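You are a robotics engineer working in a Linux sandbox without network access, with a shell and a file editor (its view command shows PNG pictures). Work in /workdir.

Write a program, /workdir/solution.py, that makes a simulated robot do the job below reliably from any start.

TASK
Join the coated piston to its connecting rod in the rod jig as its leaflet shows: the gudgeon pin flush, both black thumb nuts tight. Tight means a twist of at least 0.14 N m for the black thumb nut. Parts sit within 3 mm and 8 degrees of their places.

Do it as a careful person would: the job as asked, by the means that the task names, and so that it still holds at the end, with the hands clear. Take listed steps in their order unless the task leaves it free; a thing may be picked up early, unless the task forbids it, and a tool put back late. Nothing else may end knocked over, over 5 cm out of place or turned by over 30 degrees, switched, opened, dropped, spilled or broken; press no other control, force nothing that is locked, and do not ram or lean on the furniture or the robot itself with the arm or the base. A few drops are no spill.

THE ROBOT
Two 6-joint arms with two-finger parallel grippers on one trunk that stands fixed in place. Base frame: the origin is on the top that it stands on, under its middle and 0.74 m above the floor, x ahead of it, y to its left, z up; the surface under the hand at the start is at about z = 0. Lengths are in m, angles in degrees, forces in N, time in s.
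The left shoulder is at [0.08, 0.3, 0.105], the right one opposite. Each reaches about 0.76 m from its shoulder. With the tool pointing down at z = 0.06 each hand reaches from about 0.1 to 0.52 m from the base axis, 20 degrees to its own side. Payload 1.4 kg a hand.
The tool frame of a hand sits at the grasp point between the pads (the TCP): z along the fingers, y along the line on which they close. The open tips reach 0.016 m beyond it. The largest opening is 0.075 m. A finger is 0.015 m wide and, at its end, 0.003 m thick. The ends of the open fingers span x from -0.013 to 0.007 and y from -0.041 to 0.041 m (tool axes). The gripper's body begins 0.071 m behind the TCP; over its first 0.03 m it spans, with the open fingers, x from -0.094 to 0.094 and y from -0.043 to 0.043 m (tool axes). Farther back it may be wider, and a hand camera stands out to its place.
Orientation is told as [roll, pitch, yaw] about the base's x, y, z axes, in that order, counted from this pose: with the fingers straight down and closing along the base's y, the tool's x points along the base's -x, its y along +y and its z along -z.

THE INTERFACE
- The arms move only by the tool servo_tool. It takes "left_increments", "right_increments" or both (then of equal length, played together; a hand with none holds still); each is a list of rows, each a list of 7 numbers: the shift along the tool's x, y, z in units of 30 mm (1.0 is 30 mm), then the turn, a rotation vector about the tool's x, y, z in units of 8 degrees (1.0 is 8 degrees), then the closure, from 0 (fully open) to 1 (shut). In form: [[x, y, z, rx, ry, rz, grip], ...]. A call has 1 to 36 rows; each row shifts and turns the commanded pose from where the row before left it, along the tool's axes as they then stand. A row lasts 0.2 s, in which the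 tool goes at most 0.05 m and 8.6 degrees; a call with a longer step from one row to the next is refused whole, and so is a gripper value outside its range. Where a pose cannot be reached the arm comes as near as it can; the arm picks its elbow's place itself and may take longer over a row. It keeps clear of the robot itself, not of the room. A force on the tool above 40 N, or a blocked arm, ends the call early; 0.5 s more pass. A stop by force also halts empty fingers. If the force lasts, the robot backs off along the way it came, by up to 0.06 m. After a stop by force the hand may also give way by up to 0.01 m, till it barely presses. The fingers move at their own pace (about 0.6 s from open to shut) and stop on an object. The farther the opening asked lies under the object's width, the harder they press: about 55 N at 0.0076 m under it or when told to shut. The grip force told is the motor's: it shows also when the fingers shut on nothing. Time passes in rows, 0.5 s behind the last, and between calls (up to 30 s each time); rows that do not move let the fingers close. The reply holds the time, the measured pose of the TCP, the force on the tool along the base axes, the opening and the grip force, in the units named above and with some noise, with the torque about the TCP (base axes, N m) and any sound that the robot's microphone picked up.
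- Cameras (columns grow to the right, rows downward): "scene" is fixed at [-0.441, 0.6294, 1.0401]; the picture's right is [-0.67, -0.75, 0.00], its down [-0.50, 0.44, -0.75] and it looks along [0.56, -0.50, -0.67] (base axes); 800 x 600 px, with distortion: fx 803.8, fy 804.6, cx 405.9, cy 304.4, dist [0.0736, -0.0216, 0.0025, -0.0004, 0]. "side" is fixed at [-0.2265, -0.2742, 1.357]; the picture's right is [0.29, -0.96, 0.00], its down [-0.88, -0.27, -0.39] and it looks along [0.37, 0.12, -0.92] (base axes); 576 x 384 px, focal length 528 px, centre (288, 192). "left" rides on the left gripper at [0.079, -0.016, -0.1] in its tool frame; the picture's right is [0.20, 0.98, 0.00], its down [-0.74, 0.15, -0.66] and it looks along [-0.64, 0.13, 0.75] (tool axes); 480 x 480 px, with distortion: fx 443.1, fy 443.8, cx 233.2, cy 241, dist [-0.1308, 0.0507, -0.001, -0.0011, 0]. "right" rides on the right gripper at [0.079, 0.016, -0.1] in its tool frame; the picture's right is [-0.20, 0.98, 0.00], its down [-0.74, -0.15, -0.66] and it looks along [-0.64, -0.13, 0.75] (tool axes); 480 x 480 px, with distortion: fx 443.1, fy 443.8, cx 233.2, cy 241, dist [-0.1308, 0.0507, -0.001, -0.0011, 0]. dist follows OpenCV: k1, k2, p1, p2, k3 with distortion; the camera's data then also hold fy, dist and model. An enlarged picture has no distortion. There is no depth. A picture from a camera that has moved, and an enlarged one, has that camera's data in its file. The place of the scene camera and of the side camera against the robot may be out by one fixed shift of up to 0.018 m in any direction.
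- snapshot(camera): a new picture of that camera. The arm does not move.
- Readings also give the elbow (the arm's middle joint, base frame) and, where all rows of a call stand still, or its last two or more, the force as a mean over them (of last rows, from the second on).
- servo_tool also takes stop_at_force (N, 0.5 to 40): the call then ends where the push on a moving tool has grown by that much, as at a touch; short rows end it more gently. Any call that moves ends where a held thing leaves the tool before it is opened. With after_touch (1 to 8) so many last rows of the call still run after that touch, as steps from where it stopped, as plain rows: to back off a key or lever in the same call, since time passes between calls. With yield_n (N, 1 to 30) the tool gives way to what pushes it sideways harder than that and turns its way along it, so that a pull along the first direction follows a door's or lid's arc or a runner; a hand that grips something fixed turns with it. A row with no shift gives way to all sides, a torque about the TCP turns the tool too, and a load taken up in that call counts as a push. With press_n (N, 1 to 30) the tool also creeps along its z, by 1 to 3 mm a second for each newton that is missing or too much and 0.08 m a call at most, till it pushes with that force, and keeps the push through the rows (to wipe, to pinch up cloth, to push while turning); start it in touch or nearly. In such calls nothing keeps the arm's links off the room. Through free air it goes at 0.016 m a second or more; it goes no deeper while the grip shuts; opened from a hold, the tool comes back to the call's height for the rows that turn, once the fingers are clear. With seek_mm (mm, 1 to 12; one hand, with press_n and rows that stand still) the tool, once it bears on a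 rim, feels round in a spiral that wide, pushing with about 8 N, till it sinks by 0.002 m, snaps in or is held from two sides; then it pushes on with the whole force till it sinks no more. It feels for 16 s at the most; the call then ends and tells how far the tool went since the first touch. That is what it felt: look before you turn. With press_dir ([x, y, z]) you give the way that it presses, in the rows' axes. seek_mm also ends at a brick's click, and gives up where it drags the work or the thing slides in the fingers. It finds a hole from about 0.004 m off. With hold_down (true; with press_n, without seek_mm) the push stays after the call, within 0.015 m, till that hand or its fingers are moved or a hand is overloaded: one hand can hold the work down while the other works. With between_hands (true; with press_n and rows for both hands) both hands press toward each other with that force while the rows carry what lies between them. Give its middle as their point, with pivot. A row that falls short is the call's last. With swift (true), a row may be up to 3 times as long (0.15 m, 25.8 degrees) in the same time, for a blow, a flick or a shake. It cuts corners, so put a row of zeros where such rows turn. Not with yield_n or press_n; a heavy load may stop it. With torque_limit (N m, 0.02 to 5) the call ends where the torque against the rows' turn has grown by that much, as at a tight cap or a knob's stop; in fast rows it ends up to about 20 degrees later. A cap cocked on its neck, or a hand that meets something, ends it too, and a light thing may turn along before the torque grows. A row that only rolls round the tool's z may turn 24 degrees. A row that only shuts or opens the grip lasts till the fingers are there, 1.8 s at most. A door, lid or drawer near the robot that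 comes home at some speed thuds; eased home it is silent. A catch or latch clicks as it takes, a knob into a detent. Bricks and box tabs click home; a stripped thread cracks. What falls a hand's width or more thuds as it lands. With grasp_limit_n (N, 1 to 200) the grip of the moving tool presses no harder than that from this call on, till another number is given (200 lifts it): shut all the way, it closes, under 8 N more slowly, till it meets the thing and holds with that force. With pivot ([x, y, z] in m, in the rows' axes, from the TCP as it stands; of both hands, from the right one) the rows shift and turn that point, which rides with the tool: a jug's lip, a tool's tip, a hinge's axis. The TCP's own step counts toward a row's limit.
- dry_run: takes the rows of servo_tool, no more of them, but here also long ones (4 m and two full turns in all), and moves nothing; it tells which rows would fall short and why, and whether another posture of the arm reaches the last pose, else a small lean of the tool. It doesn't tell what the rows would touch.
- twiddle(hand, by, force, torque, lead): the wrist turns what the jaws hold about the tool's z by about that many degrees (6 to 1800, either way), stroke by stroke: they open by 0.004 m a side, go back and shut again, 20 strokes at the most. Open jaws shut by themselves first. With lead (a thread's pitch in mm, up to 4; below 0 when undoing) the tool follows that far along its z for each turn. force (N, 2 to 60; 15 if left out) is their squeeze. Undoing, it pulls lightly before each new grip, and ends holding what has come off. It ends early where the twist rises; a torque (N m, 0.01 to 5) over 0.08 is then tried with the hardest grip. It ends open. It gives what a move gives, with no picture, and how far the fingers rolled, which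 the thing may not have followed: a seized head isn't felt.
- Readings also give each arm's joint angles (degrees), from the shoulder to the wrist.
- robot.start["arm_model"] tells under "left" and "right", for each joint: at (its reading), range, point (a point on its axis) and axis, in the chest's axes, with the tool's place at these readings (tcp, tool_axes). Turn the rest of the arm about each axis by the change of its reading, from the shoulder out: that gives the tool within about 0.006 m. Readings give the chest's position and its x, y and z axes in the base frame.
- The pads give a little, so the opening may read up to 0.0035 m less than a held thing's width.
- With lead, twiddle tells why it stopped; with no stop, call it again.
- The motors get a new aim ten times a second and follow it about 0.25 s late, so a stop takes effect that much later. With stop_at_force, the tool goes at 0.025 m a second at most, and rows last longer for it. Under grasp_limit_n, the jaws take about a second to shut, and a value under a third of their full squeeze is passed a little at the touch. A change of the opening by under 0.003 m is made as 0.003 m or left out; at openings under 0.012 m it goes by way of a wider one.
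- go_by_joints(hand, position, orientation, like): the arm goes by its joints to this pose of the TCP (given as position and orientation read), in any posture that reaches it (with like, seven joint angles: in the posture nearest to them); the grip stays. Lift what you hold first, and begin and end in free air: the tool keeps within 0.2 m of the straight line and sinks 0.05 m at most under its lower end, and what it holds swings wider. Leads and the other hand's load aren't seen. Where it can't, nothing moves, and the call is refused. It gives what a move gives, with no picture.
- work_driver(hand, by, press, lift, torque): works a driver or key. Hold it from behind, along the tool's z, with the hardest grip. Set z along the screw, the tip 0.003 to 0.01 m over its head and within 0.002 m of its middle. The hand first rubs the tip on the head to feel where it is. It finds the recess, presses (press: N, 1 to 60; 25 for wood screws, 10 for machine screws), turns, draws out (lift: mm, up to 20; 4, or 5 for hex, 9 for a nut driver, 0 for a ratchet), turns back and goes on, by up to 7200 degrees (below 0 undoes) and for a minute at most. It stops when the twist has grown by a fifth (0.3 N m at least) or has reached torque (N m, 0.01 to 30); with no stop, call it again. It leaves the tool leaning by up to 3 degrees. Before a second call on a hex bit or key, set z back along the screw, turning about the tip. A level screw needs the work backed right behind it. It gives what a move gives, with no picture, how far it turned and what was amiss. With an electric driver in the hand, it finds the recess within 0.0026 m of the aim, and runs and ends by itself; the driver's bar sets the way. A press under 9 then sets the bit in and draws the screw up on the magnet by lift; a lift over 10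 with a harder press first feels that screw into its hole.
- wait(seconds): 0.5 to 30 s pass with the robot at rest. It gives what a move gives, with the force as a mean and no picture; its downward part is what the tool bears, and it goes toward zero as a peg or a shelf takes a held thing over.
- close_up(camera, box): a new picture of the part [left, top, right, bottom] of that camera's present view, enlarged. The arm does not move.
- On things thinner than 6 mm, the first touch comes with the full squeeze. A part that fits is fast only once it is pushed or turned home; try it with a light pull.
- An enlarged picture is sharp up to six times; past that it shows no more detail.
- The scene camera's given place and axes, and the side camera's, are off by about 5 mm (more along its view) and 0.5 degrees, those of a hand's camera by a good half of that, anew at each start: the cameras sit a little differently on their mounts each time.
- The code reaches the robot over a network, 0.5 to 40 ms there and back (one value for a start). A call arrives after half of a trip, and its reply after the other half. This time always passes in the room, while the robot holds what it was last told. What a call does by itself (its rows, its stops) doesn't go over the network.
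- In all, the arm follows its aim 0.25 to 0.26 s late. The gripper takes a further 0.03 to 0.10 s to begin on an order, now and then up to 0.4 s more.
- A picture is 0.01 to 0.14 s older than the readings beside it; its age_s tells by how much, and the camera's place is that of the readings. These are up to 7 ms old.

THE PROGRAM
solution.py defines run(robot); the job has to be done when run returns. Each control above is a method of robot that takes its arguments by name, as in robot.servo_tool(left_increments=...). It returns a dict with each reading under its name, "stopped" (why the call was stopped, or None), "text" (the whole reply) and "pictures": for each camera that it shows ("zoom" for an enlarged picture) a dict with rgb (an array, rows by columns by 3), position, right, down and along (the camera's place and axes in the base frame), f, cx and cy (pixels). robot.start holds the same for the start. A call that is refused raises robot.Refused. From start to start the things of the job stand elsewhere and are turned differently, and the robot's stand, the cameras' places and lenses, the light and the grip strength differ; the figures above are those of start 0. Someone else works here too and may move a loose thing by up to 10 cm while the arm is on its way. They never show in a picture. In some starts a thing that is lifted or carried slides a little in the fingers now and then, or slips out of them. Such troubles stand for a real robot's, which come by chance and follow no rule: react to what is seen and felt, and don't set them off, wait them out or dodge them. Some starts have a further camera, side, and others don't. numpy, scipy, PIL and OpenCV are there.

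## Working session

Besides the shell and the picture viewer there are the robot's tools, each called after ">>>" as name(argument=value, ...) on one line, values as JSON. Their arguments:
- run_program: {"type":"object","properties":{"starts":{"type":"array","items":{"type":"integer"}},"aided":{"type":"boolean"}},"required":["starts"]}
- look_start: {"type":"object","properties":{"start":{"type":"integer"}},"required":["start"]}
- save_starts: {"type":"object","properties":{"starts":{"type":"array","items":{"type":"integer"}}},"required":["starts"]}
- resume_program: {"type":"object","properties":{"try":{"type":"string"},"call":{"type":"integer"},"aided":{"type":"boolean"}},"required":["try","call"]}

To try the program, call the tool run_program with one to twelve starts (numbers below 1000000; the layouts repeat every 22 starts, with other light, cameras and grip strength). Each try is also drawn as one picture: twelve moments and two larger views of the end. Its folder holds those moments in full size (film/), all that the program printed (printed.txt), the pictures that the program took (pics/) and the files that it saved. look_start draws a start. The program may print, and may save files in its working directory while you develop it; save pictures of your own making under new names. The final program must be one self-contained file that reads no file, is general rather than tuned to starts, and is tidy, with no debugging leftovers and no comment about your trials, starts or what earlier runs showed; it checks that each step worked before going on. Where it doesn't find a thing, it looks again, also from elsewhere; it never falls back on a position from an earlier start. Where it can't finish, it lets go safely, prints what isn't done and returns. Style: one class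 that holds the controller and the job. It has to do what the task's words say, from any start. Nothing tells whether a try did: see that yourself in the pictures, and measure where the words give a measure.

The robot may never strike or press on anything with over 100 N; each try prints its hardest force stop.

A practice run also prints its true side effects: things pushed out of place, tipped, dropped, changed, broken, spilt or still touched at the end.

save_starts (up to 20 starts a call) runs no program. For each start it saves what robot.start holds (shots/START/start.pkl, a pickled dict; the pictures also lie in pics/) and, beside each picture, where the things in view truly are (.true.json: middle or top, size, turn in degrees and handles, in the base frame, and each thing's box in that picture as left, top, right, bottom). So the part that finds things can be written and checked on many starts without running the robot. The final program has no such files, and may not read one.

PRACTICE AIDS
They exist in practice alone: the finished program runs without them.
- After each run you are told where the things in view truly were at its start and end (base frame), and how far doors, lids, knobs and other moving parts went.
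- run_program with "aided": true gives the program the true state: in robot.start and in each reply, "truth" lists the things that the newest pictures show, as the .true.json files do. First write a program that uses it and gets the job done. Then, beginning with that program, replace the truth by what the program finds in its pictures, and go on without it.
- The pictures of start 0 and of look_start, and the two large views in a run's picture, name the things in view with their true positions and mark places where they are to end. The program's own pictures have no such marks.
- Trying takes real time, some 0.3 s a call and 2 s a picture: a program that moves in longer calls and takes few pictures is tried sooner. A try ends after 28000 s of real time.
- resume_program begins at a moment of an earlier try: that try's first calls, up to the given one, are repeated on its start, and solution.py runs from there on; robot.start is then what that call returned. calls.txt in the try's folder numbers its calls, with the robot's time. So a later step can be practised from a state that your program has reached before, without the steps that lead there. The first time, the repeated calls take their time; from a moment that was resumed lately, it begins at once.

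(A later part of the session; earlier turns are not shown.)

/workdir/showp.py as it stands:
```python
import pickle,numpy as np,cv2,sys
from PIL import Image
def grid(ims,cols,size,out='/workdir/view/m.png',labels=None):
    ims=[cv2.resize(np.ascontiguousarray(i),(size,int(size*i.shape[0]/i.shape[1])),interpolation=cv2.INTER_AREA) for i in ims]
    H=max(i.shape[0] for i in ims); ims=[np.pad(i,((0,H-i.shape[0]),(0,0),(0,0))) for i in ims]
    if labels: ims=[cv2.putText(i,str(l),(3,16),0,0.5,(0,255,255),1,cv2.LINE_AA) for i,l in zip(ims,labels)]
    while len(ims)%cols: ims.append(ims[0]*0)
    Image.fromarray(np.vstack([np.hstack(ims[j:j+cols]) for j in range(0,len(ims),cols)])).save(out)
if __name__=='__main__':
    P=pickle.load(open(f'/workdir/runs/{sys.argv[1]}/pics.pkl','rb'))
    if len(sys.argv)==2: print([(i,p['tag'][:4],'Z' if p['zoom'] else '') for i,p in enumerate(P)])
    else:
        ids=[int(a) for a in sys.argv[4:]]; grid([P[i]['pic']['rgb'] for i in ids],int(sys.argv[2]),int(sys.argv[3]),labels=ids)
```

```bash
cd /workdir && cat src/c_vision.py src/c_find.py
```

```text
# ---------------------------------------------------------------- pictures

EDGE_CONTRAST = 0.025
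EDGE_ERROR = 0.5 * MM
LEAST_SCORE = 0.45


def make_view(picture):
    """A picture as a pinhole view: its colours, their log for edges, its lens and its camera's pose."""
    rgb = np.ascontiguousarray(picture['rgb'])
    focal = np.array([picture['f'], picture.get('fy', picture['f'])], float)
    centre = np.array([picture['cx'], picture['cy']], float) - 0.5
    if picture.get('dist') is not None:
        lens = np.array([[focal[0], 0, centre[0]], [0, focal[1], centre[1]], [0, 0, 1]])
        maps = cv2.initUndistortRectifyMap(lens, np.array(picture['dist'], float), None, lens, rgb.shape[1::-1],
                                           cv2.CV_32FC1)
        rgb = cv2.remap(rgb, *maps, cv2.INTER_CUBIC, borderMode=cv2.BORDER_REPLICATE)
    axes = Rotation.from_matrix(np.array([picture['right'], picture['down'], picture['along']], float).T)
    tones = cv2.GaussianBlur(np.log(rgb.astype(np.float32) + 25), (0, 0), 0.8)
    return Record(rgb=rgb, tones=tones, focal=focal, centre=centre, size=np.array(rgb.shape[1::-1]),
                  pose=frame(picture['position'], axes.as_matrix()), screens=[], responses={})


def pixels(view, camera_points):
    return camera_points[..., :2] / np.maximum(camera_points[..., 2:], 1e-3) * view.focal + view.centre


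def project(view, points):
    return pixels(view, carry(inverse(view.pose), points))


def ray_at_height(view, pixel, height):
    ray = view.pose[:3, :3] @ np.r_[(np.asarray(pixel) - view.centre) / view.focal, 1]
    return view.pose[:3, 3] + ray * (height - view.pose[2, 3]) / ray[2]


def front_triangles(view, bodies):
    """The triangles of (mesh, pose) bodies that face the camera, in its axes."""
    found = [np.zeros((0, 3, 3))]
    for shape, pose in bodies:
        local = inverse(view.pose) @ pose
        corners = carry(local, shape.points)[shape.faces]
        facing = np.sum(shape.normals @ local[:3, :3].T * corners[:, 0], axis=1) < 0
        found.append(corners[facing & (corners[:, :, 2].max(1) > 0.01)])
    return np.concatenate(found)


def hidden(view, camera_points, triangles, margin=0.5 * MM):
    """Tells for each point whether a triangle lies on its line of sight, more than a margin before it."""
    if not len(camera_points):
        return np.zeros(0, bool)
    spots, corners = pixels(view, camera_points), pixels(view, triangles)
    triangles = triangles[(corners.max(1) >= spots.min(0)).all(1) & (corners.min(1) <= spots.max(0)).all(1)]
    triangles = triangles[np.abs(np.linalg.det(triangles)) > 1e-14]
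    shrunk = camera_points - margin * unit(camera_points)
    a, b, c = (np.linalg.inv(triangles).transpose(2, 0, 1).astype(np.float32) @ shrunk.T.astype(np.float32))
    return ((a >= 0) & (b >= 0) & (c >= 0) & (a + b + c > 1)).any(0)


def edge_samples(view, shape, pose, spacing, triangles):
    """Points on the visible creases and outlines of a mesh (its own axes), with the edges' directions."""
    local = inverse(view.pose) @ pose
    points = carry(local, shape.points)
    facing = np.sum(shape.normals @ local[:3, :3].T * points[shape.faces[:, 0]], axis=1) < 0
    one, other = facing[shape.sides].T
    edges = shape.edges[((one != other) | (shape.crease & one)) & (points[shape.edges, 2].min(1) > 0.02)]
    ends = pixels(view, points[edges])
    reach = np.cumsum(np.r_[0, np.linalg.norm(ends[:, 1] - ends[:, 0], axis=1)])
    marks = np.arange(spacing / 2, reach[-1], spacing)
    index = np.searchsorted(reach, marks) - 1
    share = ((marks - reach[index]) / (reach[index + 1] - reach[index]))[:, None]
    edges = edges[index]
    samples = shape.points[edges[:, 0]] * (1 - share) + shape.points[edges[:, 1]] * share
    seen = carry(local, samples)
    spots = pixels(view, seen)
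    keep = ((spots > 3) & (spots < view.size - 4)).all(1)
    keep[keep] = ~hidden(view, seen[keep], triangles)
    edges = edges[keep]
    return Record(points=samples[keep], along=unit(shape.points[edges[:, 1]] - shape.points[edges[:, 0]]),
                  edges=edges, share=share[keep])


def visible_edges(view, bodies, screens, spacing):
    """Edge points and directions of some bodies in the room's axes; screens only hide them."""
    triangles = front_triangles(view, list(bodies) + list(screens) + view.screens)
    points, along = [], []
    for shape, pose in bodies:
        samples = edge_samples(view, shape, pose, spacing, triangles)
        points.append(carry(pose, samples.points))
        along.append(samples.along @ pose[:3, :3].T)
    return np.concatenate(points), np.concatenate(along)


def edge_pixels(view, points, along):
    spots = project(view, points)
    tangents = unit(project(view, points + 1e-4 * along) - spots)
    return spots, tangents[:, ::-1] * [1, -1]


def edge_strength(across, along):
    """From 0 to 1: how clearly the tones change across a line and not along it."""
    power = np.maximum(across - 2 * along, 0)
    return power / (power + EDGE_CONTRAST ** 2)


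def nearby_edges(view, spots, normals, reach):
    """Scans across each model edge; gives the offsets of the picture's edges there and their strengths."""
    steps = np.arange(-reach - 2, reach + 3, dtype=float)
    tangents = normals[:, ::-1] * [-1, 1]
    lines = []
    for side in (-1.5, 0, 1.5):
        where = (spots + side * tangents)[:, None] + steps[:, None] * normals[:, None]
        lines.append(cv2.remap(view.tones, where.astype(np.float32), None, cv2.INTER_LINEAR,
                               borderMode=cv2.BORDER_REPLICATE))
    mean = sum(lines) / 3
    across = np.sum((mean[:, 2:] - mean[:, :-2]) ** 2, axis=2) / 4
    along = np.sum((lines[2] - lines[0])[:, 1:-1] ** 2, axis=2) / 9
    slope = np.sqrt(across)
    before, here, after = slope[:, :-2], slope[:, 1:-1], slope[:, 2:]
    peak = (here >= before) & (here > after)
    offsets = steps[2:-2] + 0.5 * (after - before) / np.maximum(2 * here - before - after, 1e-6) * peak
    return offsets, edge_strength(across, along)[:, 1:-1] * peak * (here / (here + 3 * EDGE_CONTRAST) + 1) / 2


def match_edges(offsets, strengths, moved, width):
    """Picks for each model edge the best edge of the picture near where it now lies."""
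    closeness = strengths / (1 + ((offsets - moved[:, None]) / width) ** 2) ** 2
    best = np.argmax(closeness, axis=1)
    rows = np.arange(len(best))
    return offsets[rows, best] - moved, closeness[rows, best]


def edge_jacobian(view, pivot, points, normals):
    """How far edge points move across their edges, in pixels, for a twist in the pivot's axes."""
    seen = carry(inverse(view.pose), points)
    scaled = normals * view.focal / seen[:, 2:]
    pull = np.c_[scaled, -np.sum(scaled * seen[:, :2], axis=1) / seen[:, 2]] @ view.pose[:3, :3].T @ pivot[:3, :3]
    return np.c_[pull, np.cross(carry(inverse(pivot), points), pull)]


def fit(views, bodies, screens, pivot, slack, reaches=(12, 6, 3), start=np.eye(4), spacing=5):
    """Moves bodies as one till their edges lie on the pictures' edges.

    The slack tells how far they may be from where they are given, as a twist in the pivot's axes.
    The result holds the move, the share of the edges that were found and the twist's covariance."""
    twist = pose_twist(inverse(pivot) @ start @ pivot)
    prior = np.diag(1 / np.square(slack)) if np.ndim(slack) == 1 else np.linalg.inv(slack)
    information, found = prior, np.zeros(0)
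    for reach in reaches:
        move = pivot @ twist_pose(twist) @ inverse(pivot)
        scans = []
        for view in views:
            points, along = visible_edges(view, [(shape, move @ pose) for shape, pose in bodies], screens, spacing)
            if len(points):
                spots, normals = edge_pixels(view, points, along)
                scans.append((*nearby_edges(view, spots, normals, reach),
                              edge_jacobian(view, move @ pivot, points, normals)))
        if not scans:
            break
        offsets, strengths, jacobian = (np.concatenate(each) for each in zip(*scans))
        step = np.zeros(6)
        for width in np.geomspace(reach * 0.7, max(reach * 0.3, 1.2), 5):
            gaps, weights = match_edges(offsets, strengths, jacobian @ step, width)
            weighted = jacobian.T * weights / (0.7 * width) ** 2
            information = weighted @ jacobian + prior
            step += np.linalg.solve(information, weighted @ gaps - prior @ (twist + step))
        found = match_edges(offsets, strengths, jacobian @ step, 2.5)[1]
        twist = pose_twist(twist_pose(twist) @ twist_pose(step))
    return Record(move=pivot @ twist_pose(twist) @ inverse(pivot), twist=twist, count=len(found),
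                  score=found.sum() / (len(found) + 5), covariance=np.linalg.inv(information))


def responses(view, shrink):
    """Edge strengths in eight directions, on a picture shrunk by a factor."""
    if shrink not in view.responses:
        tones = cv2.resize(view.tones, None, fx=1 / shrink, fy=1 / shrink, interpolation=cv2.INTER_AREA)
        dx, dy = (cv2.Sobel(tones, -1, *order, scale=1 / 8) for order in ((1, 0), (0, 1)))
        xx, xy, yy = (np.sum(each, axis=2) / shrink for each in (dx * dx, dx * dy, dy * dy))
        maps = []
        for angle in np.arange(8) * np.pi / 8:
            across = xx * np.cos(angle) ** 2 + xy * np.sin(2 * angle) + yy * np.sin(angle) ** 2
            strength = edge_strength(across, xx + yy - across).astype(np.float32)
            maps.append(cv2.GaussianBlur(strength, (0, 0), 0.7))
        view.responses[shrink] = maps
    return view.responses[shrink]


def best_shift(view, bodies, screens, reach, shrink=2):
    """Slides the bodies' edges over the picture; gives the best shift in pixels and its score."""
    points, along = visible_edges(view, bodies, screens, 3 * shrink)
    if len(points) < 8:
        return np.zeros(2), 0.0
    spots, normals = edge_pixels(view, points, along)
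    reach = int(reach / shrink) + 1
    maps = [np.pad(each, reach + 1) for each in responses(view, shrink)]
    directions = np.round(np.arctan2(normals[:, 1], normals[:, 0]) * 8 / np.pi).astype(int) % 8
    total = np.zeros((2 * reach + 1, 2 * reach + 1), np.float32)
    for (u, v), direction in zip(np.round((spots + 0.5) / shrink + 0.5).astype(int), directions):
        total += maps[direction][v:v + 2 * reach + 1, u:u + 2 * reach + 1]
    v, u = np.unravel_index(np.argmax(total), total.shape)
    return (np.array([u, v]) - reach) * shrink, total[v, u] / (len(points) + 5)


def sideways(view, point, shift):
    """The move square to the line of sight that shifts a point by so many pixels."""
    depth = carry(inverse(view.pose), point)[2]
    return frame(view.pose[:3, :2] @ (shift / view.focal * depth))


# ---------------------------------------------------------------- colours

def ramp(values, low, high):
    return np.clip((values - low) / (high - low), 0, 1)


def hues(view):
    """Red and blue against green, and brightness, all as logs."""
    tones = np.log(cv2.GaussianBlur(view.rgb.astype(np.float32), (0, 0), 1.0) + 8)
    return np.stack([tones[..., 0] - tones[..., 1], tones[..., 2] - tones[..., 1], tones.mean(2)], axis=2)


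def wood_hue(view):
    """The hue of the table: the commonest warm one in a picture."""
    found = hues(view)[::3, ::3].reshape(-1, 3)
    warmth = found[:, 0] - found[:, 1]
    found = found[(warmth > 0.28) & (warmth < 0.9)]
    return np.median(found, axis=0) if len(found) > 500 else np.array([0.2, -0.3, 4.6])


def colour_maps(view, wood):
    """For each named colour, how much each pixel looks like it, from 0 to 1."""
    red, blue, light = np.moveaxis(hues(view) - wood, 2, 0).astype(np.float32)
    green = ramp(-red, 0.33, 0.45) * ramp(-blue, -0.6, -0.45)
    coolness = (0.9 * blue - 1.2 * red) * ramp(-blue, -0.75, -0.6) * (1 - green)
    grey = ramp(coolness, 0.14, 0.28)
    return dict(green=green, grey=grey, white=grey * ramp(light, -0.15, 0.3),
                black=ramp(-light, 0.15, 0.5) * ramp(coolness, 0.05, 0.16),
                red=ramp(red, 0.35, 0.6) * ramp(blue, -0.05, 0.1), copper=ramp(red, 0.1, 0.25) * ramp(-blue, 0, 0.12))


def silhouette(view, bodies, grow=0):
    mask = np.zeros(view.size[::-1], np.uint8)
    triangles = front_triangles(view, bodies)
    for corners in np.clip(pixels(view, triangles[triangles[:, :, 2].min(1) > 0.003]), -2e4, 2e4):
        cv2.fillConvexPoly(mask, np.round(corners * 16).astype(np.int32), 1, shift=4)
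    return widened(mask, grow)


def widened(mask, grow):
    if grow < 1:
        return mask > 0
    return cv2.distanceTransform((mask == 0).astype(np.uint8), cv2.DIST_L2, 3) <= grow


def pixels_per_metre(view, point):
    return view.focal[0] / max(carry(inverse(view.pose), point)[2], 0.02)


def blob_spots(view, likeness, size, height, count):
    """The spots on the table where a colour is densest over about a given size."""
    density = cv2.GaussianBlur(likeness, (0, 0), size * pixels_per_metre(view, ray_at_height(view, view.size / 2, 0)) / 3)
    spots = []
    for _ in range(count):
        _, best, _, pixel = cv2.minMaxLoc(density)
        if best < 0.1:
            break
        spots.append(ray_at_height(view, pixel, height))
        cv2.circle(density, pixel, int(size * pixels_per_metre(view, spots[-1])), 0, -1)
    return spots


# ---------------------------------------------------------------- finding things

def search(view, shape, poses, screens, slack, reach, keep=3):
    """Slides a shape over a picture in each of some poses and fits the likeliest; gives fits, best first."""
    slid = []
    for pose in poses:
        middle = carry(pose, shape.middle)
        scale = pixels_per_metre(view, middle)
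        shrink = int(np.clip(shape.radius * scale / 30 + 0.7, 1, 4))
        shift, score = best_shift(view, [(shape, pose)], screens, min(reach * scale, 160), shrink)
        slid.append((score, sideways(view, middle, shift) @ pose, shrink))
    fits = []
    for _, pose, shrink in sorted(slid, key=lambda each: -each[0])[:keep]:
        reaches = (5 * shrink, 4 * shrink, 2 + shrink, 3)
        result = fit([view], [(shape, pose)], screens, frame(carry(pose, shape.middle)), slack, reaches, spacing=2 + shrink)
        result.pose = result.move @ pose
        fits.append(result)
    return sorted(fits, key=lambda each: -each.score)


def imagined_view(eye, point, size):
    """The view that a camera would have of what lies round a point."""
    return Record(pose=frame(eye, axes_along(point - eye)), focal=np.full(2, 480 * np.linalg.norm(point - eye) / size),
                  centre=np.full(2, 240), size=np.full(2, 480), screens=[])


def blur(view, bodies, screens, point, limit=LEANING):
    """The covariance that even the best fit of some bodies to a view is left with, as their meshes are not exact."""
    scale, sight = pixels_per_metre(view, point), point - view.pose[:3, 3]
    points, along = visible_edges(view, bodies, screens, 3 * MM * scale)
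    radius, gloss = max((shape.radius, shape.gloss) for shape, _ in bodies)
    effects = edge_jacobian(view, frame(point), points, edge_pixels(view, points, along)[1]) / (gloss * EDGE_ERROR * scale)
    depth = np.r_[sight, 0, 0, 0] * (0.15 if radius >= JIG.radius else 0.4) * gloss * MM / radius
    return np.linalg.inv(effects.T @ effects + np.diag(1 / limit ** 2)) + np.outer(depth, depth)


def locate(view, shape, pose, screens, prior, slack, rng):
    """Fits a shape whose pose has a covariance, starting from as many guesses as some slack calls for."""
    pivot = frame(carry(pose, shape.middle))
    scale = pixels_per_metre(view, pivot[:3, 3])
    shift, turn = slack[:3].max(), np.linalg.norm(slack[3:]) * shape.radius
    starts = [np.eye(4)]
    if max(shift, turn) * scale > 3:
        twists = [np.zeros(6), *rng.multivariate_normal(np.zeros(6), prior, int(min(turn * scale, 40)))]
        poses = [pivot @ twist_pose(twist) @ inverse(pivot) @ pose for twist in twists]
        starts += [each.pose @ inverse(pose) for each in search(view, shape, poses, screens, 2 * slack, 3 * shift, 4)[:2]]
    fits = [fit([view], [(shape, pose)], screens, pivot, prior, (7, 4, 3), start, 4) for start in starts]
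    return max(fits, key=lambda each: each.score - 0.002 * each.twist @ np.linalg.solve(prior, each.twist))


def colour_match(view, likeness, shape, pose, known):
    """Of a shape in a view: the share that shows, how much it has a colour, and how much its surroundings have."""
    inside = silhouette(view, [(shape, pose)])
    around = widened(inside, 5 * MM * pixels_per_metre(view, carry(pose, shape.middle))) & ~widened(inside, 1.5)
    spots = project(view, carry(pose, shape.points))
    framed = ((spots > 0) & (spots < view.size)).all(1).mean()
    shown = inside & ~known
    return (framed * shown.sum() / (inside.sum() + 1), likeness[shown].sum() / (shown.sum() + 1),
            likeness[around & ~known].sum() / (around.sum() + 1))


def lying_poses(kind, rests, spot):
    """The poses, unlike each other, that a part can have at a spot of the table."""
    poses = []
    for rest in rests:
        spins = np.isclose((rest @ KINDS[kind].alike @ inverse(rest))[:, 2, 2], 1).sum()
        poses += [on_table(SHAPES[kind], turned(EZ, yaw) @ rest, spot) for yaw in range(0, 360 // spins, 15)]
    return poses


def lowered(view, shape, pose, floor=0.0):
    """Slides a part along the line of sight till it touches a floor."""
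    ray = carry(pose, shape.middle) - view.pose[:3, 3]
    return frame(ray / ray[2] * (floor - carry(pose, shape.points)[:, 2].min())) @ pose


def part_fit(view, kind, poses, reach, keep):
    """The best fit of a kind of part to a prepared view, with how much of it shows and how its colour agrees."""
    shape, likeness = SHAPES[kind], view.colours[KINDS[kind].colour]
    fits = search(view, shape, poses, [], KINDS[kind].slack, reach, keep)
    for result in fits:
        result.shown, result.colour, result.around = colour_match(view, likeness, shape, result.pose, view.known)
        usual = max(((rest @ KINDS[kind].alike)[:, 2, :3] @ result.pose[2, :3]).max() for rest in KINDS[kind].rests) > 0.8
        result.merit = result.score * np.sqrt(result.shown) * (result.colour - result.around + 0.3) * (0.8 + 0.2 * usual)
    return max(fits, key=lambda each: each.merit)


def standing_out(view, scale):
    """How much each pixel differs in brightness from those about 15 mm round it."""
    light = cv2.resize(view.rgb.mean(2).astype(np.uint8), None, fx=500 / scale, fy=500 / scale, interpolation=cv2.INTER_AREA)
    usual = cv2.resize(cv2.medianBlur(light, 17), view.rgb.shape[1::-1])
    differs = ramp(np.abs(hues(view)[..., 2] - np.log(usual + 8.0)), 0.06, 0.16).astype(np.float32)
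    return cv2.morphologyEx(differs, cv2.MORPH_CLOSE, np.ones((int(scale * 4 * MM) | 1,) * 2))
```

```bash
cd /workdir && cat devtail.py dev7.py dev6.py off.py sub.py
```

```text
import pickle,time,os,sys,traceback,io,glob,json
np.set_printoptions(precision=2,suppress=True,linewidth=180)
ALLMESH=[MAST,PALM,FINGERS[-1],FINGERS[1],*LINKS,*CAMERA_BODY.values(),JIG,*SHAPES.values(),POSTS,BASE_PLATE,LEAFLET,TRAY,FURNITURE,LEAFLET_ZONE,WORK_AREA]
MESHID={id(m):i for i,m in enumerate(ALLMESH)}
class PK(pickle.Pickler):
    def persistent_id(s,o): return MESHID.get(id(o))
class UK(pickle.Unpickler):
    def persistent_load(s,i): return ALLMESH[i]
class Proxy:
    def __init__(s,r,n=0): s.r=r; s.n=n; s.start=r.start; s.Refused=r.Refused; s.log=[]
    def __getattr__(s,k):
        f=getattr(s.r,k)
        def g(*a,**kw):
            s.n+=1; return f(*a,**kw)
        return g
LOG=None
def log(*a):
    global LOG
    if LOG is None: LOG=open('log.txt','w',buffering=1)
    print(*a,file=LOG)
def fmt(t): return '['+' '.join('%5.2f'%x for x in t[:3]*1e3)+' |'+' '.join('%5.2f'%x for x in t[3:]/DEG)+']'
class Dev(PistonJob):
    npic=0; step=None; gate=None; pulses=[]; keep=True
    def picture(s,camera,around=None,size=None):
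        s.flush(); v=super().picture(camera,around,size); Dev.npic+=1; v.n=Dev.npic; s.last=v; v.drawn=[]; return v
    def flush(s):
        v=getattr(s,'last',None)
        if v is None or not Dev.keep: return
        d=dict(png=cv2.imencode('.jpg',v.rgb,[1,97])[1],**{k:getattr(v,k) for k in('focal','centre','size','pose','camera','screens','drawn','n')},things=s.things() if s.jig.pose is not None else [])
        os.makedirs('v',exist_ok=True); PK(open('v/%03d.pkl'%v.n,'wb')).dump(d); s.last=None
    def sight(s,view,thing,*a):
        before=inverse(view.pose)@thing.pose; LAST.clear(); r=super().sight(view,thing,*a)
        if r is not None:
            f=max(LAST,key=lambda f:f.score); view.drawn.append((thing.kind,r,f.score,thing.shape,inverse(view.pose)@thing.pose if r else inverse(view.pose)@f.move@thing.pose))
            s.marks=getattr(s,'marks','')+' %s%s %.0f/%d %.1f'%('' if r else '!',thing.kind[:3]+'*'*(len(LAST)>1),f.score*100,f.count,np.linalg.norm(f.twist*FINE_WEIGHTS)*1e3)
        return r
    def look_at(s,camera,part,others=()):
        s.marks=''; r=super().look_at(camera,part,others); t=''
        if s.step is not None and np.linalg.norm(part.pose[:3,3]-s.seat(s.step)[:3,3])<.12 and (part.pose[2,3]>.011):
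            g=s.gate or s.step.gates[-1]; S=s.seat(s.step,0,g.mate); R=S[:3,:3]@s.step.place[:3,:3].T
            t=-gap_at(carry(part.pose,g.point),part.pose,S); t=fmt(np.r_[R.T@(carry(part.pose,g.point)-carry(S,g.point)),R.T@t[3:]])
        log('  #%d %s'%(Dev.npic,camera[0]),t,s.marks); return r
    def settle(s,hand,goal,point,tol,*o):
        n=s.robot.n; a=gap_at(point,s.tool(hand),goal); r=super().settle(hand,goal,point,tol,*o)
        log('  settle',r,s.robot.n-n,'%.1f ->'%(np.linalg.norm(a*FINE_WEIGHTS)*1e3),fmt(gap_at(point,s.tool(hand),goal)),'F',s.readings[hand+'_force']); return r
    def play(s,hand,aims,**o):
        arm=s.arms[hand]; b=arm.read; c=arm.command; br=arm.breaks.copy(); r=super().play(hand,aims,**o)
        Dev.pulses.append((hand,b,c,np.array(aims[-4:]),len(aims),arm.read,br,s.readings[hand+'_joint angles'],arm.load and arm.load.kind,s.readings[hand+'_force'],s.readings[hand+'_moment'])); return r
    def set_grip(s,hand,o,**k):
        super().set_grip(hand,o,**k); log('  grip',hand,'%.1f -> %.1f'%(o*1e3,s.arms[hand].opening*1e3),s.readings[hand+'_grasp_force'])
    def pick(s,p):
        s.step=getattr(p.stops[1],'step',None); s.gate=s.step and s.step.gates[0]
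        log('PICK',p.part.kind,s.step.name if s.step else 'RELAY',p.hand,'%.1f'%p.rating,'at',p.part.pose[:3,3]*1e3,'tilts',[int(angle_between((st.pose@g)[:3,2],-EZ)) for st,g in zip(p.stops,p.tools)],'tcp',p.tools[1][:3,3]*1e3,'z',p.tools[1][:3,2],'x',p.tools[1][:3,0],'way',s.step and s.step.way,'cpu %.0f'%time.process_time()); return super().pick(p)
    def post_watcher(s,hand,tools,part,pose,gate):
        s.gate=gate; r=super().post_watcher(hand,tools,part,pose,gate); o=OTHER[hand]
        e=s.jig.pose[:3,:3].T@((s.tool(o)@s.arms[o].mount)[:3,3]-carry(pose,gate.point))
        log(' watcher',r,'az %.0f el %.0f d %.0f'%(np.degrees(np.arctan2(e[1],e[0])),np.degrees(np.arctan2(e[2],np.hypot(*e[:2]))),np.linalg.norm(e)*1e3)); return r
    def thread(s,hand,step,gate,free): log(' thread',gate.mate,gate.contact*1e3); r=super().thread(hand,step,gate,free); log(' through'); return r
    def shift(s,hand,goal,length=4*MM,free=True,push=0):
        r=super().shift(hand,goal,length,free,push)
        if np.any(push): log('  SHOVE',push/DEG,'left',fmt(gap_at(goal[:3,3],s.tool(hand),goal)),'F',s.readings[hand+'_force'])
        return r
    def push(s,hand,part,step,stance,beyond):
        log(' PUSH',hand,'gap %.1f beyond %.1f'%(s.gap(part,step,PUSH_GATE)*1e3,beyond*1e3),'z',(s.seat(step)@stance)[:3,2]); super().push(hand,part,step,stance,beyond); log(' pushed',s.state())
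    def state(s):
        t=''
        for n,p in s.placed.items():
            if n!='jig': L=inverse(s.jig.pose)@p.pose; t+='\n     %-12s'%n+fmt(np.r_[L[:3,3]-p.place[:3,3],rotation_vector(L@inverse(p.place))])
        return t
    def regroup(s,ways): log('REGROUP',ways[0].name); super().regroup(ways); log('regrouped; missing',[p.kind for p in s.missing()])
    def attempt(s,ways):
        try: super().attempt(ways)
        except Trouble as e: log('TROUBLE',e); raise
    def plan_stroke(s,part,step):
        h,t=super().plan_stroke(part,step); s.step=step; s.gate=step.gates[0]; log('STROKE PLAN',h,len(t)*6,'tilt %.0f'%angle_between(t[0,:3,2],-EZ),'q',backward(s.arms[h].base,s.seat(step)@t[[0,len(t)//2,-1]]).ravel()/DEG); return h,t
    def turn_nut(s,hand,part,tools):
        r=super().turn_nut(hand,part,tools); log('TURN',r); return r
    def glide(s,hand,path,free=True,push=0,**o):
        r=super().glide(hand,path,free,push,**o)
        if o: R=s.readings; log('  stroke',r,R['stopped'],'q',R[hand+'_joint angles'],'lag',(path[-1]-s.joints(hand))/DEG,'F',R[hand+'_force'],'M',R[hand+'_moment'],'w',R[hand+'_grip_width'],[l for l in R['text'].split('\n') if 'sound' in l.lower() or 'heard' in l.lower()])
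        return r
    def identify(s,camera,part,rests,pose):
        FITS.clear(); r=super().identify(camera,part,rests,pose); b=FITS[0]
        log('  ident',part.kind,r,'#%d'%Dev.npic,'score %.2f shown %.2f colour %.2f around %.2f'%(b.score,b.shown,b.colour,b.around),b.pose[:3,3]*1e3); return r
    def save(s,name):
        s.flush(); d={k:v for k,v in vars(s).items() if k not in('robot','readings','last')}
        PK(open('ck_%s.pkl'%name.replace(' ','_'),'wb')).dump(dict(job=d,n=s.robot.n,npic=Dev.npic)); log('CHECKPOINT',name,'call',s.robot.n,'t',s.readings['time_s'],'cpu %.0f'%time.process_time())
    @classmethod
    def load(c,robot,path):
        d=UK(open(path,'rb')).load(); s=c.__new__(c); vars(s).update(d['job']); s.robot=Proxy(robot,d['n']); Dev.npic=d['npic']
        for a in s.arms.values():
            if not hasattr(a,'sag'): a.sag=np.zeros(6); a.sides=np.zeros(6); a.breaks=np.array([BREAKS,BREAKS])
        s.patch(); s.note(robot.start); return s
    def patch(s):
        s.step=s.gate=None
        if not hasattr(s.jig,'biases'):
            for t in [s.jig,*s.parts]: t.place=None; t.biases={h: Record(slot=s.allot([1]*6),value=np.zeros(6),sight=EZ,count=1) for h in HANDS}
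            for n,p in s.placed.items():
                if n!='jig': p.place=[x[0].place for x in STEPS if x[0].name==n][0]; s.jostle(p,0)
        for n,p in s.placed.items(): p.place=np.eye(4) if n=='jig' else [x[0].place for x in STEPS if x[0].name==n][0]
LAST=[]; _locate=locate
def locate(*a):
    r=_locate(*a); LAST.append(r); return r
FITS=[]; _part_fit=part_fit
def part_fit(*a):
    r=_part_fit(*a); FITS.append(r); return r
def guarded(f):
    def run(robot):
        box=[]
        try: f(robot,box)
        except Exception: log(traceback.format_exc()); print(traceback.format_exc()[-600:])
        if box: box[0].flush()
        pickle.dump(Dev.pulses,open('pulses.pkl','wb')); print('cpu %.0f'%time.process_time())
    return run
def torque_test(j,part,step):
    hand,stroke=j.plan_stroke(part,step); arm=j.arms[hand]; tools=j.seat(step,0)@stroke; lifted=frame(EZ*3*MM); n=len(tools); tools=tools[n//2-9:n//2+9]
    for G in (0,6,10,20,0,30,45,200):
        here=np.argmax(tools[:,:3,0]@j.tool(hand)[:3,0])
        if G==0 and angle_between(j.tool(hand)[:3,0],tools[here,:3,0])>8: j.glide(hand,backward(arm.base,lifted@j.seat(step,0)@stroke[[k for k in range(n) if k>n//2+8 and k<=np.argmax((j.seat(step,0)@stroke)[:,:3,0]@j.tool(hand)[:3,0])][::-1]+[n//2+8]])); here=np.argmax(tools[:,:3,0]@j.tool(hand)[:3,0])
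        j.glide(hand,backward(arm.base,np.r_[lifted@tools[here:0:-1],tools[:1]])); j.watch(part); j.settle(hand,tools[0],tools[0][:3,3],spread(1.2,1.5),False,8)
        if G: j.set_grip(hand,0,grasp_limit_n=G)
        Q=backward(arm.base,tools)
        for a,b in ((0,2),(2,4),(4,9),(9,17)):
            q=np.concatenate([np.linspace(Q[k],Q[k+1],3)[1:] for k in range(a,b)]); sides=np.sign(q-np.r_[Q[a:a+1],q[:-1]])
            aims=q-j.offsets(hand)+arm.sag+sides*LAG; ok=j.play(hand,list(aims)); R=j.readings
            log('TQ',G,b,ok,'lag',(q[-1]-j.joints(hand))/DEG,'F',R[hand+'_force'],'M',R[hand+'_moment'],'w %.1f'%(R[hand+'_grip_width']*1e3),R[hand+'_grasp_force'],[(k,v) for k,v in R.items() if 'sound' in k or 'hear' in k])
        j.set_grip(hand,NUT_OPENING)
@guarded
def run(robot,box):
    global ATTEMPTS
    j=Dev(Proxy(robot)); box.append(j); j.survey(); log('missing',[p.kind for p in j.missing()],list(j.room),j.room['leaflet'][0] is LEAFLET); j.save('survey')
    for st in STEPS:
        ATTEMPTS=dict(nut=2,pin=2).get(st[0].kind,3)
        ok=j.do(st); log('STEP',st[0].name,ok,j.state()); j.save(st[0].name)
        if not ok:
            print('FAILED',st[0].name)
            if st[0].kind not in('pin',): break
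            j.empty_hands()
    if st[0].kind=='nut' and 0<len(p:=[p for p in j.parts if p.kind=='nut' and j.entered(p,st[0])]): torque_test(j,p[0],st[0])
    j.empty_hands()
@guarded
def run(robot,box):
    global ATTEMPTS
    j=Dev(Proxy(robot)); box.append(j); j.survey(); log('missing',[p.kind for p in j.missing()],list(j.room)); j.save('survey')
    for st in STEPS:
        ATTEMPTS=dict(nut=2,pin=2).get(st[0].kind,3)
        ok=j.do(st); log('STEP',st[0].name,ok,j.state()); j.save(st[0].name)
        if not ok:
            print('FAILED',st[0].name)
            if st[0].kind not in('pin','nut'): return
            j.empty_hands()
    j.empty_hands()
# offline access to a checkpoint: from off import *; j=ck(14,0,'survey')
import sys; sys.path.insert(0,'/workdir')
from solution import *
from showp import grid
import solution
solution.LOG=sys.stdout
def rundir(run,start): return glob.glob('/workdir/runs/%03d_start%d*'%(run,start))[0] if not glob.glob('/workdir/runs/%03d_start%d'%(run,start)) else '/workdir/runs/%03d_start%d'%(run,start)
def ck(run,start,name):
    d=UK(open(rundir(run,start)+'/ck_%s.pkl'%name,'rb')).load(); s=Dev.__new__(Dev); vars(s).update(d['job']); s.patch()
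    for a in s.arms.values():
        if not hasattr(a,'sag'): a.sag=np.zeros(6); a.sides=np.zeros(6); a.breaks=np.array([BREAKS,BREAKS])
    return s
def getview(run,start,n):
    d=UK(open(rundir(run,start)+'/v/%03d.pkl'%n,'rb')).load(); v=Record(**d); v.rgb=cv2.imdecode(d['png'],1); v.tones=cv2.GaussianBlur(np.log(v.rgb.astype(np.float32)+25),(0,0),.8); v.responses={}; return v
def draw(v,plain=False,spacing=7):
    img=v.rgb.copy()
    if not plain:
        B=[(sh,v.pose@T) for k,r,s,sh,T in v.drawn]
        for (k,r,s,sh,T),b in zip(v.drawn,B):
            P,A=visible_edges(v,[b],[x for x in v.things if not(x[0] is sh and np.linalg.norm(x[1][:3,3]-b[1][:3,3])<.01 and angle_between(x[1][:3,2],b[1][:3,2])<90)],spacing)
            for u,w in project(v,P): cv2.circle(img,(int(u*16),int(w*16)),12,(0,255,0) if r else (255,0,0),-1,cv2.LINE_AA,4)
    return img
if __name__=='__main__':
    a=sys.argv; plain='-p' in a; a=[x for x in a if x!='-p']; run,cols,size=map(int,a[1:4]); ims=[];lab=[]
    for x in a[4:]:
        st,ns=x.split(':')
        for n in ns.split(','): ims.append(draw(getview(run,int(st),int(n)),plain)); lab.append('%s:%s'%(st,n))
    grid(ims,cols,size,labels=lab)
def sub(f,a,b):
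    f='/workdir/'+(f if '.' in f else 'src/'+f+'.py'); s=open(f).read(); assert s.count(a)>=1,(f,a); open(f,'w').write(s.replace(a,b))
def cut(f,a,b,new):
    f='/workdir/'+(f if '.' in f else 'src/'+f+'.py'); s=open(f).read(); i=s.index(a); j=s.index(b,i+1) if b else len(s); open(f,'w').write(s[:i]+new+s[j:])
```

```bash
cd /workdir && ls runs/026_start4 | head -30; ls runs | tail -12; cat runs/026_start4/printed.txt | tail -20; grep -n "STEP\|TROUBLE\|REGROUP" -A0 runs/026_start4/log.txt
```

```text
calls.txt
ck_cap.pkl
ck_cup.pkl
ck_gudgeon_pin.pkl
ck_journal.pkl
ck_lower_shell.pkl
ck_piston.pkl
ck_rod.pkl
ck_survey.pkl
ck_upper_shell.pkl
film
film.png
log.txt
pics
printed.txt
pulses.pkl
solution.py
v
025_start3
025_start4
025_start5
025_start6
025_start7
025_start9
026_start1
026_start3
026_start4
026_start5
026_start6
026_start7
At the gudgeon pin: the pin is not where it was.
The left arm was stopped: out of reach
The left arm was stopped: out of reach
At the cap: the cap did not go home.
At the cap: the cap did not go home.
At the cap: the cap did not go home.
FAILED cap
cpu 231
56:STEP cup True 
--
107:STEP piston True 
--
195:STEP rod True 
--
203:TROUBLE the pin is not where it was
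204:REGROUP gudgeon pin
--
328:STEP gudgeon pin True 
--
377:STEP lower shell True 
--
427:STEP journal True 
--
476:STEP upper shell True 
--
553:TROUBLE the cap did not go home
554:REGROUP cap
--
635:TROUBLE the cap did not go home
636:REGROUP cap
--
720:TROUBLE the cap did not go home
721:STEP cap False 
```

```bash
cd /workdir && awk '/STEP upper shell/{f=1} f{print} /TROUBLE/{if(f) exit}' runs/026_start4/log.txt | cut -c1-200 | head -90
```

```text
STEP upper shell True 
     cup         [ 0.10 -0.17  0.06 | 0.03 -0.02  0.03]
     piston      [ 0.50 -0.55  0.09 |-0.03  0.07 -1.00]
     rod         [ 0.66 -0.00  0.30 | 0.18 -1.36 -0.30]
     gudgeon pin [ 0.03 -0.44 -0.02 |-0.06  0.01 -0.40]
     lower shell [-1.03 -0.64  0.01 |-0.07 -1.97 -0.62]
     journal     [-1.09 -1.52  0.14 | 0.38  0.85 -0.44]
     upper shell [ 0.17  0.00  0.76 | 1.50 -1.46  0.07]
CHECKPOINT upper shell call 805 t 1128.3 cpu 192
PICK cap cap right 19.1 at [408.48 -32.73   0.06] tilts [24, 26] tcp [23.65  0.   20.33] z [ 0.42  0.   -0.91] x [-0.91  0.   -0.42] way [0. 0. 1.] cpu 192
  grip right 25.6 -> 24.6 0.1
  #301 r   jig 65/189 6.5 cap 74/161 1.4
  settle True 5 3.0 -> [-0.44 -0.69  0.57 | 0.65  0.18  0.19] F [-2.5, -0.5, -1.3]
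  #302 r   jig 61/258 5.0 cap 64/266 1.0
  settle True 4 7.0 -> [-0.04 -0.03 -0.87 | 0.21 -0.39  0.18] F [1.9, 0.9, -0.3]
  #303 r   jig 58/299 3.2 cap 66/346 1.0
  settle True 1 0.9 -> [ 0.35  0.41  0.07 | 0.18 -0.28  0.16] F [-0.1, 0.7, -0.5]
  grip right 0.0 -> 15.2 33.8
  #304 r   jig 66/214 6.9 cap 66/335 0.5
  #305 r [-4.52  1.04 41.30 |-0.02  0.63  0.65]  jig 77/57 1.6 cap 69/338 0.2
 watcher True az 78 el 38 d 278
  #306 r [-5.32  1.38 42.34 | 0.12  0.54  0.60]  jig 76/106 3.5 spo 79/46 1.4 she 67/58 1.9 cap 69/335 0.0
  #307 l [-5.17  1.45 41.47 |-0.17  0.70  0.67]  jig 66/183 2.5 pis 69/82 2.9 rod 53/380 0.4 she 57/31 0.8 spo 74/139 3.1 she 69/215 2.3 cap 69/275 1.8
  settle True 2 5.4 -> [-0.43 -0.61 -0.14 |-0.08  0.01  0.02] F [-1.7, -0.5, -2.5]
  #308 r [ 0.69  0.53 41.95 | 0.16 -0.07 -0.06]  jig 71/79 1.0 spo 74/35 0.2 she 59/51 0.7 cap 69/331 0.1
  #309 l [ 0.75  0.53 41.81 | 0.18 -0.03 -0.08]  jig 69/216 0.2 pis 69/71 2.1 rod 53/373 0.1 she 56/38 0.3 spo 76/127 0.3 she 67/218 0.4 cap 68/281 1.0
  #310 r [ 0.02 -0.79 35.83 |-0.15  0.13 -0.19]  jig 75/86 0.6 spo 66/29 0.3 she 60/56 1.2 cap 69/334 0.1
  #311 l [ 0.13 -0.79 35.73 |-0.18  0.16 -0.18]  jig 70/244 0.1 pis 70/88 0.5 rod 54/385 0.1 she 58/37 0.3 spo 77/125 0.4 she 71/219 0.4 cap 67/275 0.2
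 watcher True az 150 el 14 d 222
  #312 r [ 0.34 -0.79 36.02 |-0.12  0.09 -0.21]  jig 72/55 0.3 spo 65/26 0.2 she 58/58 0.3 cap 69/333 0.0
  #313 l [ 0.40 -0.67 36.13 |-0.14  0.11 -0.01]  jig 52/152 2.7 rod 54/253 2.6 she 62/27 1.7 spo 66/91 0.9 !she 30/133 2.4 cap 63/281 3.2
 thread rod 29.55
  settle True 2 4.1 -> [ 0.09  0.05  0.39 | 0.34 -0.75  0.23] F [-1.7, 0.2, -2.8]
  #314 r [-0.61 -0.10 32.25 |-0.31  0.73 -0.10]  jig 75/107 2.2 spo 82/64 1.2 she 63/60 0.7 cap 70/338 0.0
  #315 l [-0.44 -0.10 31.94 |-0.37  0.70 -0.05]  jig 51/189 0.9 rod 57/241 0.3 she 61/30 1.0 spo 67/97 0.1 !she 29/134 2.4 cap 61/289 0.6
  settle True 13 1.1 -> [-0.02  0.16  0.00 | 0.16 -0.38  0.13] F [-0.3, 0.1, -1.8]
  #316 r [ 0.07 -0.34 31.01 |-0.21  0.38 -0.20]  jig 76/120 0.2 spo 81/46 0.3 she 64/65 0.2 cap 70/332 0.0
  #317 l [ 0.20 -0.31 31.06 |-0.20  0.43 -0.20]  jig 49/196 0.3 rod 57/226 0.5 she 53/27 0.4 spo 66/91 0.3 !she 33/132 0.8 cap 57/291 0.3
  settle True 5 3.9 -> [ 0.03 -0.30  0.14 |-0.02 -0.43  0.12] F [0.1, -1.2, -2.0]
  #318 r [-0.23  0.15 27.16 | 0.02  0.35 -0.20]  jig 77/109 0.5 spo 80/63 0.2 she 69/68 1.9 cap 70/335 0.0
  #319 l [-0.07  0.25 26.99 |-0.05  0.35 -0.17]  jig 51/234 0.3 rod 57/234 0.3 she 61/29 0.2 spo 64/104 0.3 !she 34/117 0.9 cap 60/296 0.3
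 through
  settle True 1 4.0 -> [-0.08 -0.10  0.29 | 0.11 -0.41  0.21] F [-1.4, -2.0, -3.9]
  #320 r [ 0.35  0.10 22.19 |-0.10  0.33 -0.36]  jig 73/80 0.6 spo 84/61 0.4 she 72/69 1.6 cap 69/333 0.0
  #321 l [ 0.18  0.37 22.57 |-0.27  0.35 -0.02]  jig 52/264 0.5 rod 57/234 0.2 she 59/27 0.2 spo 63/93 0.3 !she 40/95 1.5 cap 60/297 0.4
  settle True 1 4.0 -> [-0.25 -0.17 -0.38 | 0.37 -0.45  0.07] F [-2.0, -2.4, -3.4]
  #322 r [-0.34  0.35 19.08 |-0.35  0.39 -0.00]  jig 74/109 1.5 spo 84/97 0.6 she 67/57 0.7 cap 70/335 0.1
  #323 l [-0.35  0.27 19.08 |-0.40  0.43  0.12]  jig 53/281 0.7 rod 58/234 0.1 she 56/29 0.3 spo 64/102 0.2 she 44/98 1.2 cap 61/302 0.5
  settle True 1 4.0 -> [ 0.11 -0.37 -0.91 | 0.47 -0.33 -0.11] F [-2.8, -2.6, -4.1]
  #324 r [-0.09  0.17 16.17 |-0.43  0.29  0.08]  jig 79/160 0.5 spo 85/89 0.7 she 70/65 1.1 cap 69/337 0.1
  #325 l [-0.21  0.18 15.95 |-0.58  0.29  0.13]  jig 52/287 0.8 rod 55/243 0.1 she 59/27 0.1 spo 61/95 0.3 she 44/96 0.5 cap 60/307 0.6
  settle True 1 4.0 -> [-0.16 -0.01 -0.77 | 0.74 -0.20 -0.11] F [-0.5, -1.4, -2.2]
  #326 r [ 0.15 -0.79 12.95 |-0.62 -0.02  0.19]  jig 77/167 0.4 rod 47/55 1.1 spo 84/93 0.3 she 67/60 0.4 cap 69/325 0.1
  #327 l [ 1.07 -0.74 12.33 |-0.60 -0.18  0.23]  jig 55/305 0.6 rod 49/282 0.5 she 64/25 0.4 spo 64/93 0.1 she 45/77 0.9 cap 57/278 0.9
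  settle True 8 4.2 -> [-0.15 -0.47  0.04 | 0.24 -0.83  0.08] F [-0.5, 1.1, -1.6]
  #328 r [ 0.61  0.30  7.47 |-0.21  1.15 -0.32]  jig 75/201 2.1 pis 52/26 0.9 rod 55/81 1.2 spo 81/130 1.1 she 57/54 1.9 cap 68/308 0.3
  #329 l [-0.52  0.44  8.60 |-0.18  1.16 -0.34]  jig 56/328 0.7 rod 51/311 0.4 she 65/24 0.4 spo 65/94 0.1 she 43/63 1.3 cap 58/255 1.6
  settle False 1 4.1 -> [ 0.35 -0.44 -3.94 | 0.51 -0.78  0.13] F [3.4, 1.3, 3.5]
  SHOVE [0.   0.46 0.4  0.25 0.05 0.  ] left [ 0.78 -0.24 -3.81 |-0.50  0.17  0.11] F [0.1, -0.2, 0.9]
  #330 r [-0.41  0.60  8.35 | 0.54  0.05  0.07]  jig 77/116 0.2 rod 55/79 0.5 spo 74/84 0.8 she 63/58 1.5 cap 68/302 0.0
  #331 l [-0.90  0.63  8.68 | 0.52  0.03  0.10]  jig 55/331 0.2 rod 50/301 0.2 she 69/30 0.6 spo 69/91 0.2 she 48/66 0.7 cap 59/262 0.5
  settle False 8 4.2 -> [-0.72 -0.58 -3.64 | 0.14 -0.09 -0.09] F [-0.7, -0.7, 0.6]
  SHOVE [ 0.    0.92  0.81  0.56  0.1  -0.  ] left [ 0.22 -0.30 -3.70 |-0.71  0.47  0.04] F [-2.3, -3.1, -0.6]
  #332 r [-0.19  0.51  8.15 | 0.80  0.24  0.15]  jig 78/128 0.4 rod 53/85 0.6 spo 72/89 0.5 she 63/67 2.2 cap 67/310 0.7
  #333 l [-0.74  0.54  8.59 | 0.83  0.21  0.04]  jig 56/328 0.2 rod 51/292 0.2 she 72/37 0.4 spo 71/103 0.2 she 47/83 5.4 cap 57/256 0.4
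  settle False 8 4.1 -> [-0.65 -0.03 -3.78 |-0.08 -0.13 -0.02] F [-2.3, -2.5, -2.2]
  SHOVE [ 0.    1.38  1.22  0.91  0.18 -0.02] left [ 0.06 -0.54 -3.76 |-0.47  0.18  0.01] F [-1.0, -1.7, 0.6]
  #334 r [-0.07  0.40  8.35 | 0.74  0.44 -0.20]  jig 76/134 0.4 rod 55/79 0.4 spo 83/133 0.4 she 67/94 1.1 cap 67/312 0.5
  #335 l [-0.53  0.47  8.59 | 0.63  0.41 -0.13]  jig 54/336 0.1 rod 53/287 0.2 she 68/27 0.7 spo 69/102 0.3 she 64/87 1.4 cap 59/249 0.2
  settle False 8 4.1 -> [-0.05 -0.71 -3.85 | 0.30 -0.01 -0.02] F [-1.8, -2.9, -2.5]
  SHOVE [0.   1.84 1.63 1.23 0.37 0.02] left [ 0.73 -0.49 -3.51 |-0.53  0.32 -0.03] F [-2.3, -1.9, 0.2]
  #336 r [-0.09  0.46  8.37 | 0.64  0.40 -0.03]  jig 77/131 0.6 rod 54/79 0.4 spo 81/130 0.1 she 67/93 0.2 cap 67/319 0.5
  #337 l [-0.39  0.46  8.55 | 0.63  0.38 -0.10]  jig 56/334 0.1 rod 52/297 0.1 she 66/27 0.3 spo 70/109 0.1 she 67/85 0.6 cap 59/246 0.3
  settle False 8 4.1 -> [-0.50 -0.41 -4.00 |-0.32 -0.57  0.12] F [-0.6, 0.2, -0.4]
  SHOVE [ 0.    2.3   2.05  1.63  0.4  -0.02] left [-0.01 -0.02 -3.39 |-0.73  0.60  0.05] F [-2.7, -5.4, -4.3]
  #338 r [ 0.51  0.26  8.35 | 0.85  0.67 -0.11]  jig 76/89 0.3 rod 51/77 0.2 spo 82/131 0.3 she 68/96 0.4 cap 67/312 1.2
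  #339 l [ 0.03  0.33  8.64 | 0.78  0.99 -0.01]  jig 55/338 0.1 rod 51/295 0.3 she 61/32 0.4 spo 71/115 0.3 she 66/87 0.9 cap 59/247 0.4
TROUBLE the cap did not go home
```

```bash
cd /workdir && python off.py -p 26 3 480 4:307,313,331,339,338,303
```

```text
(no output)
```

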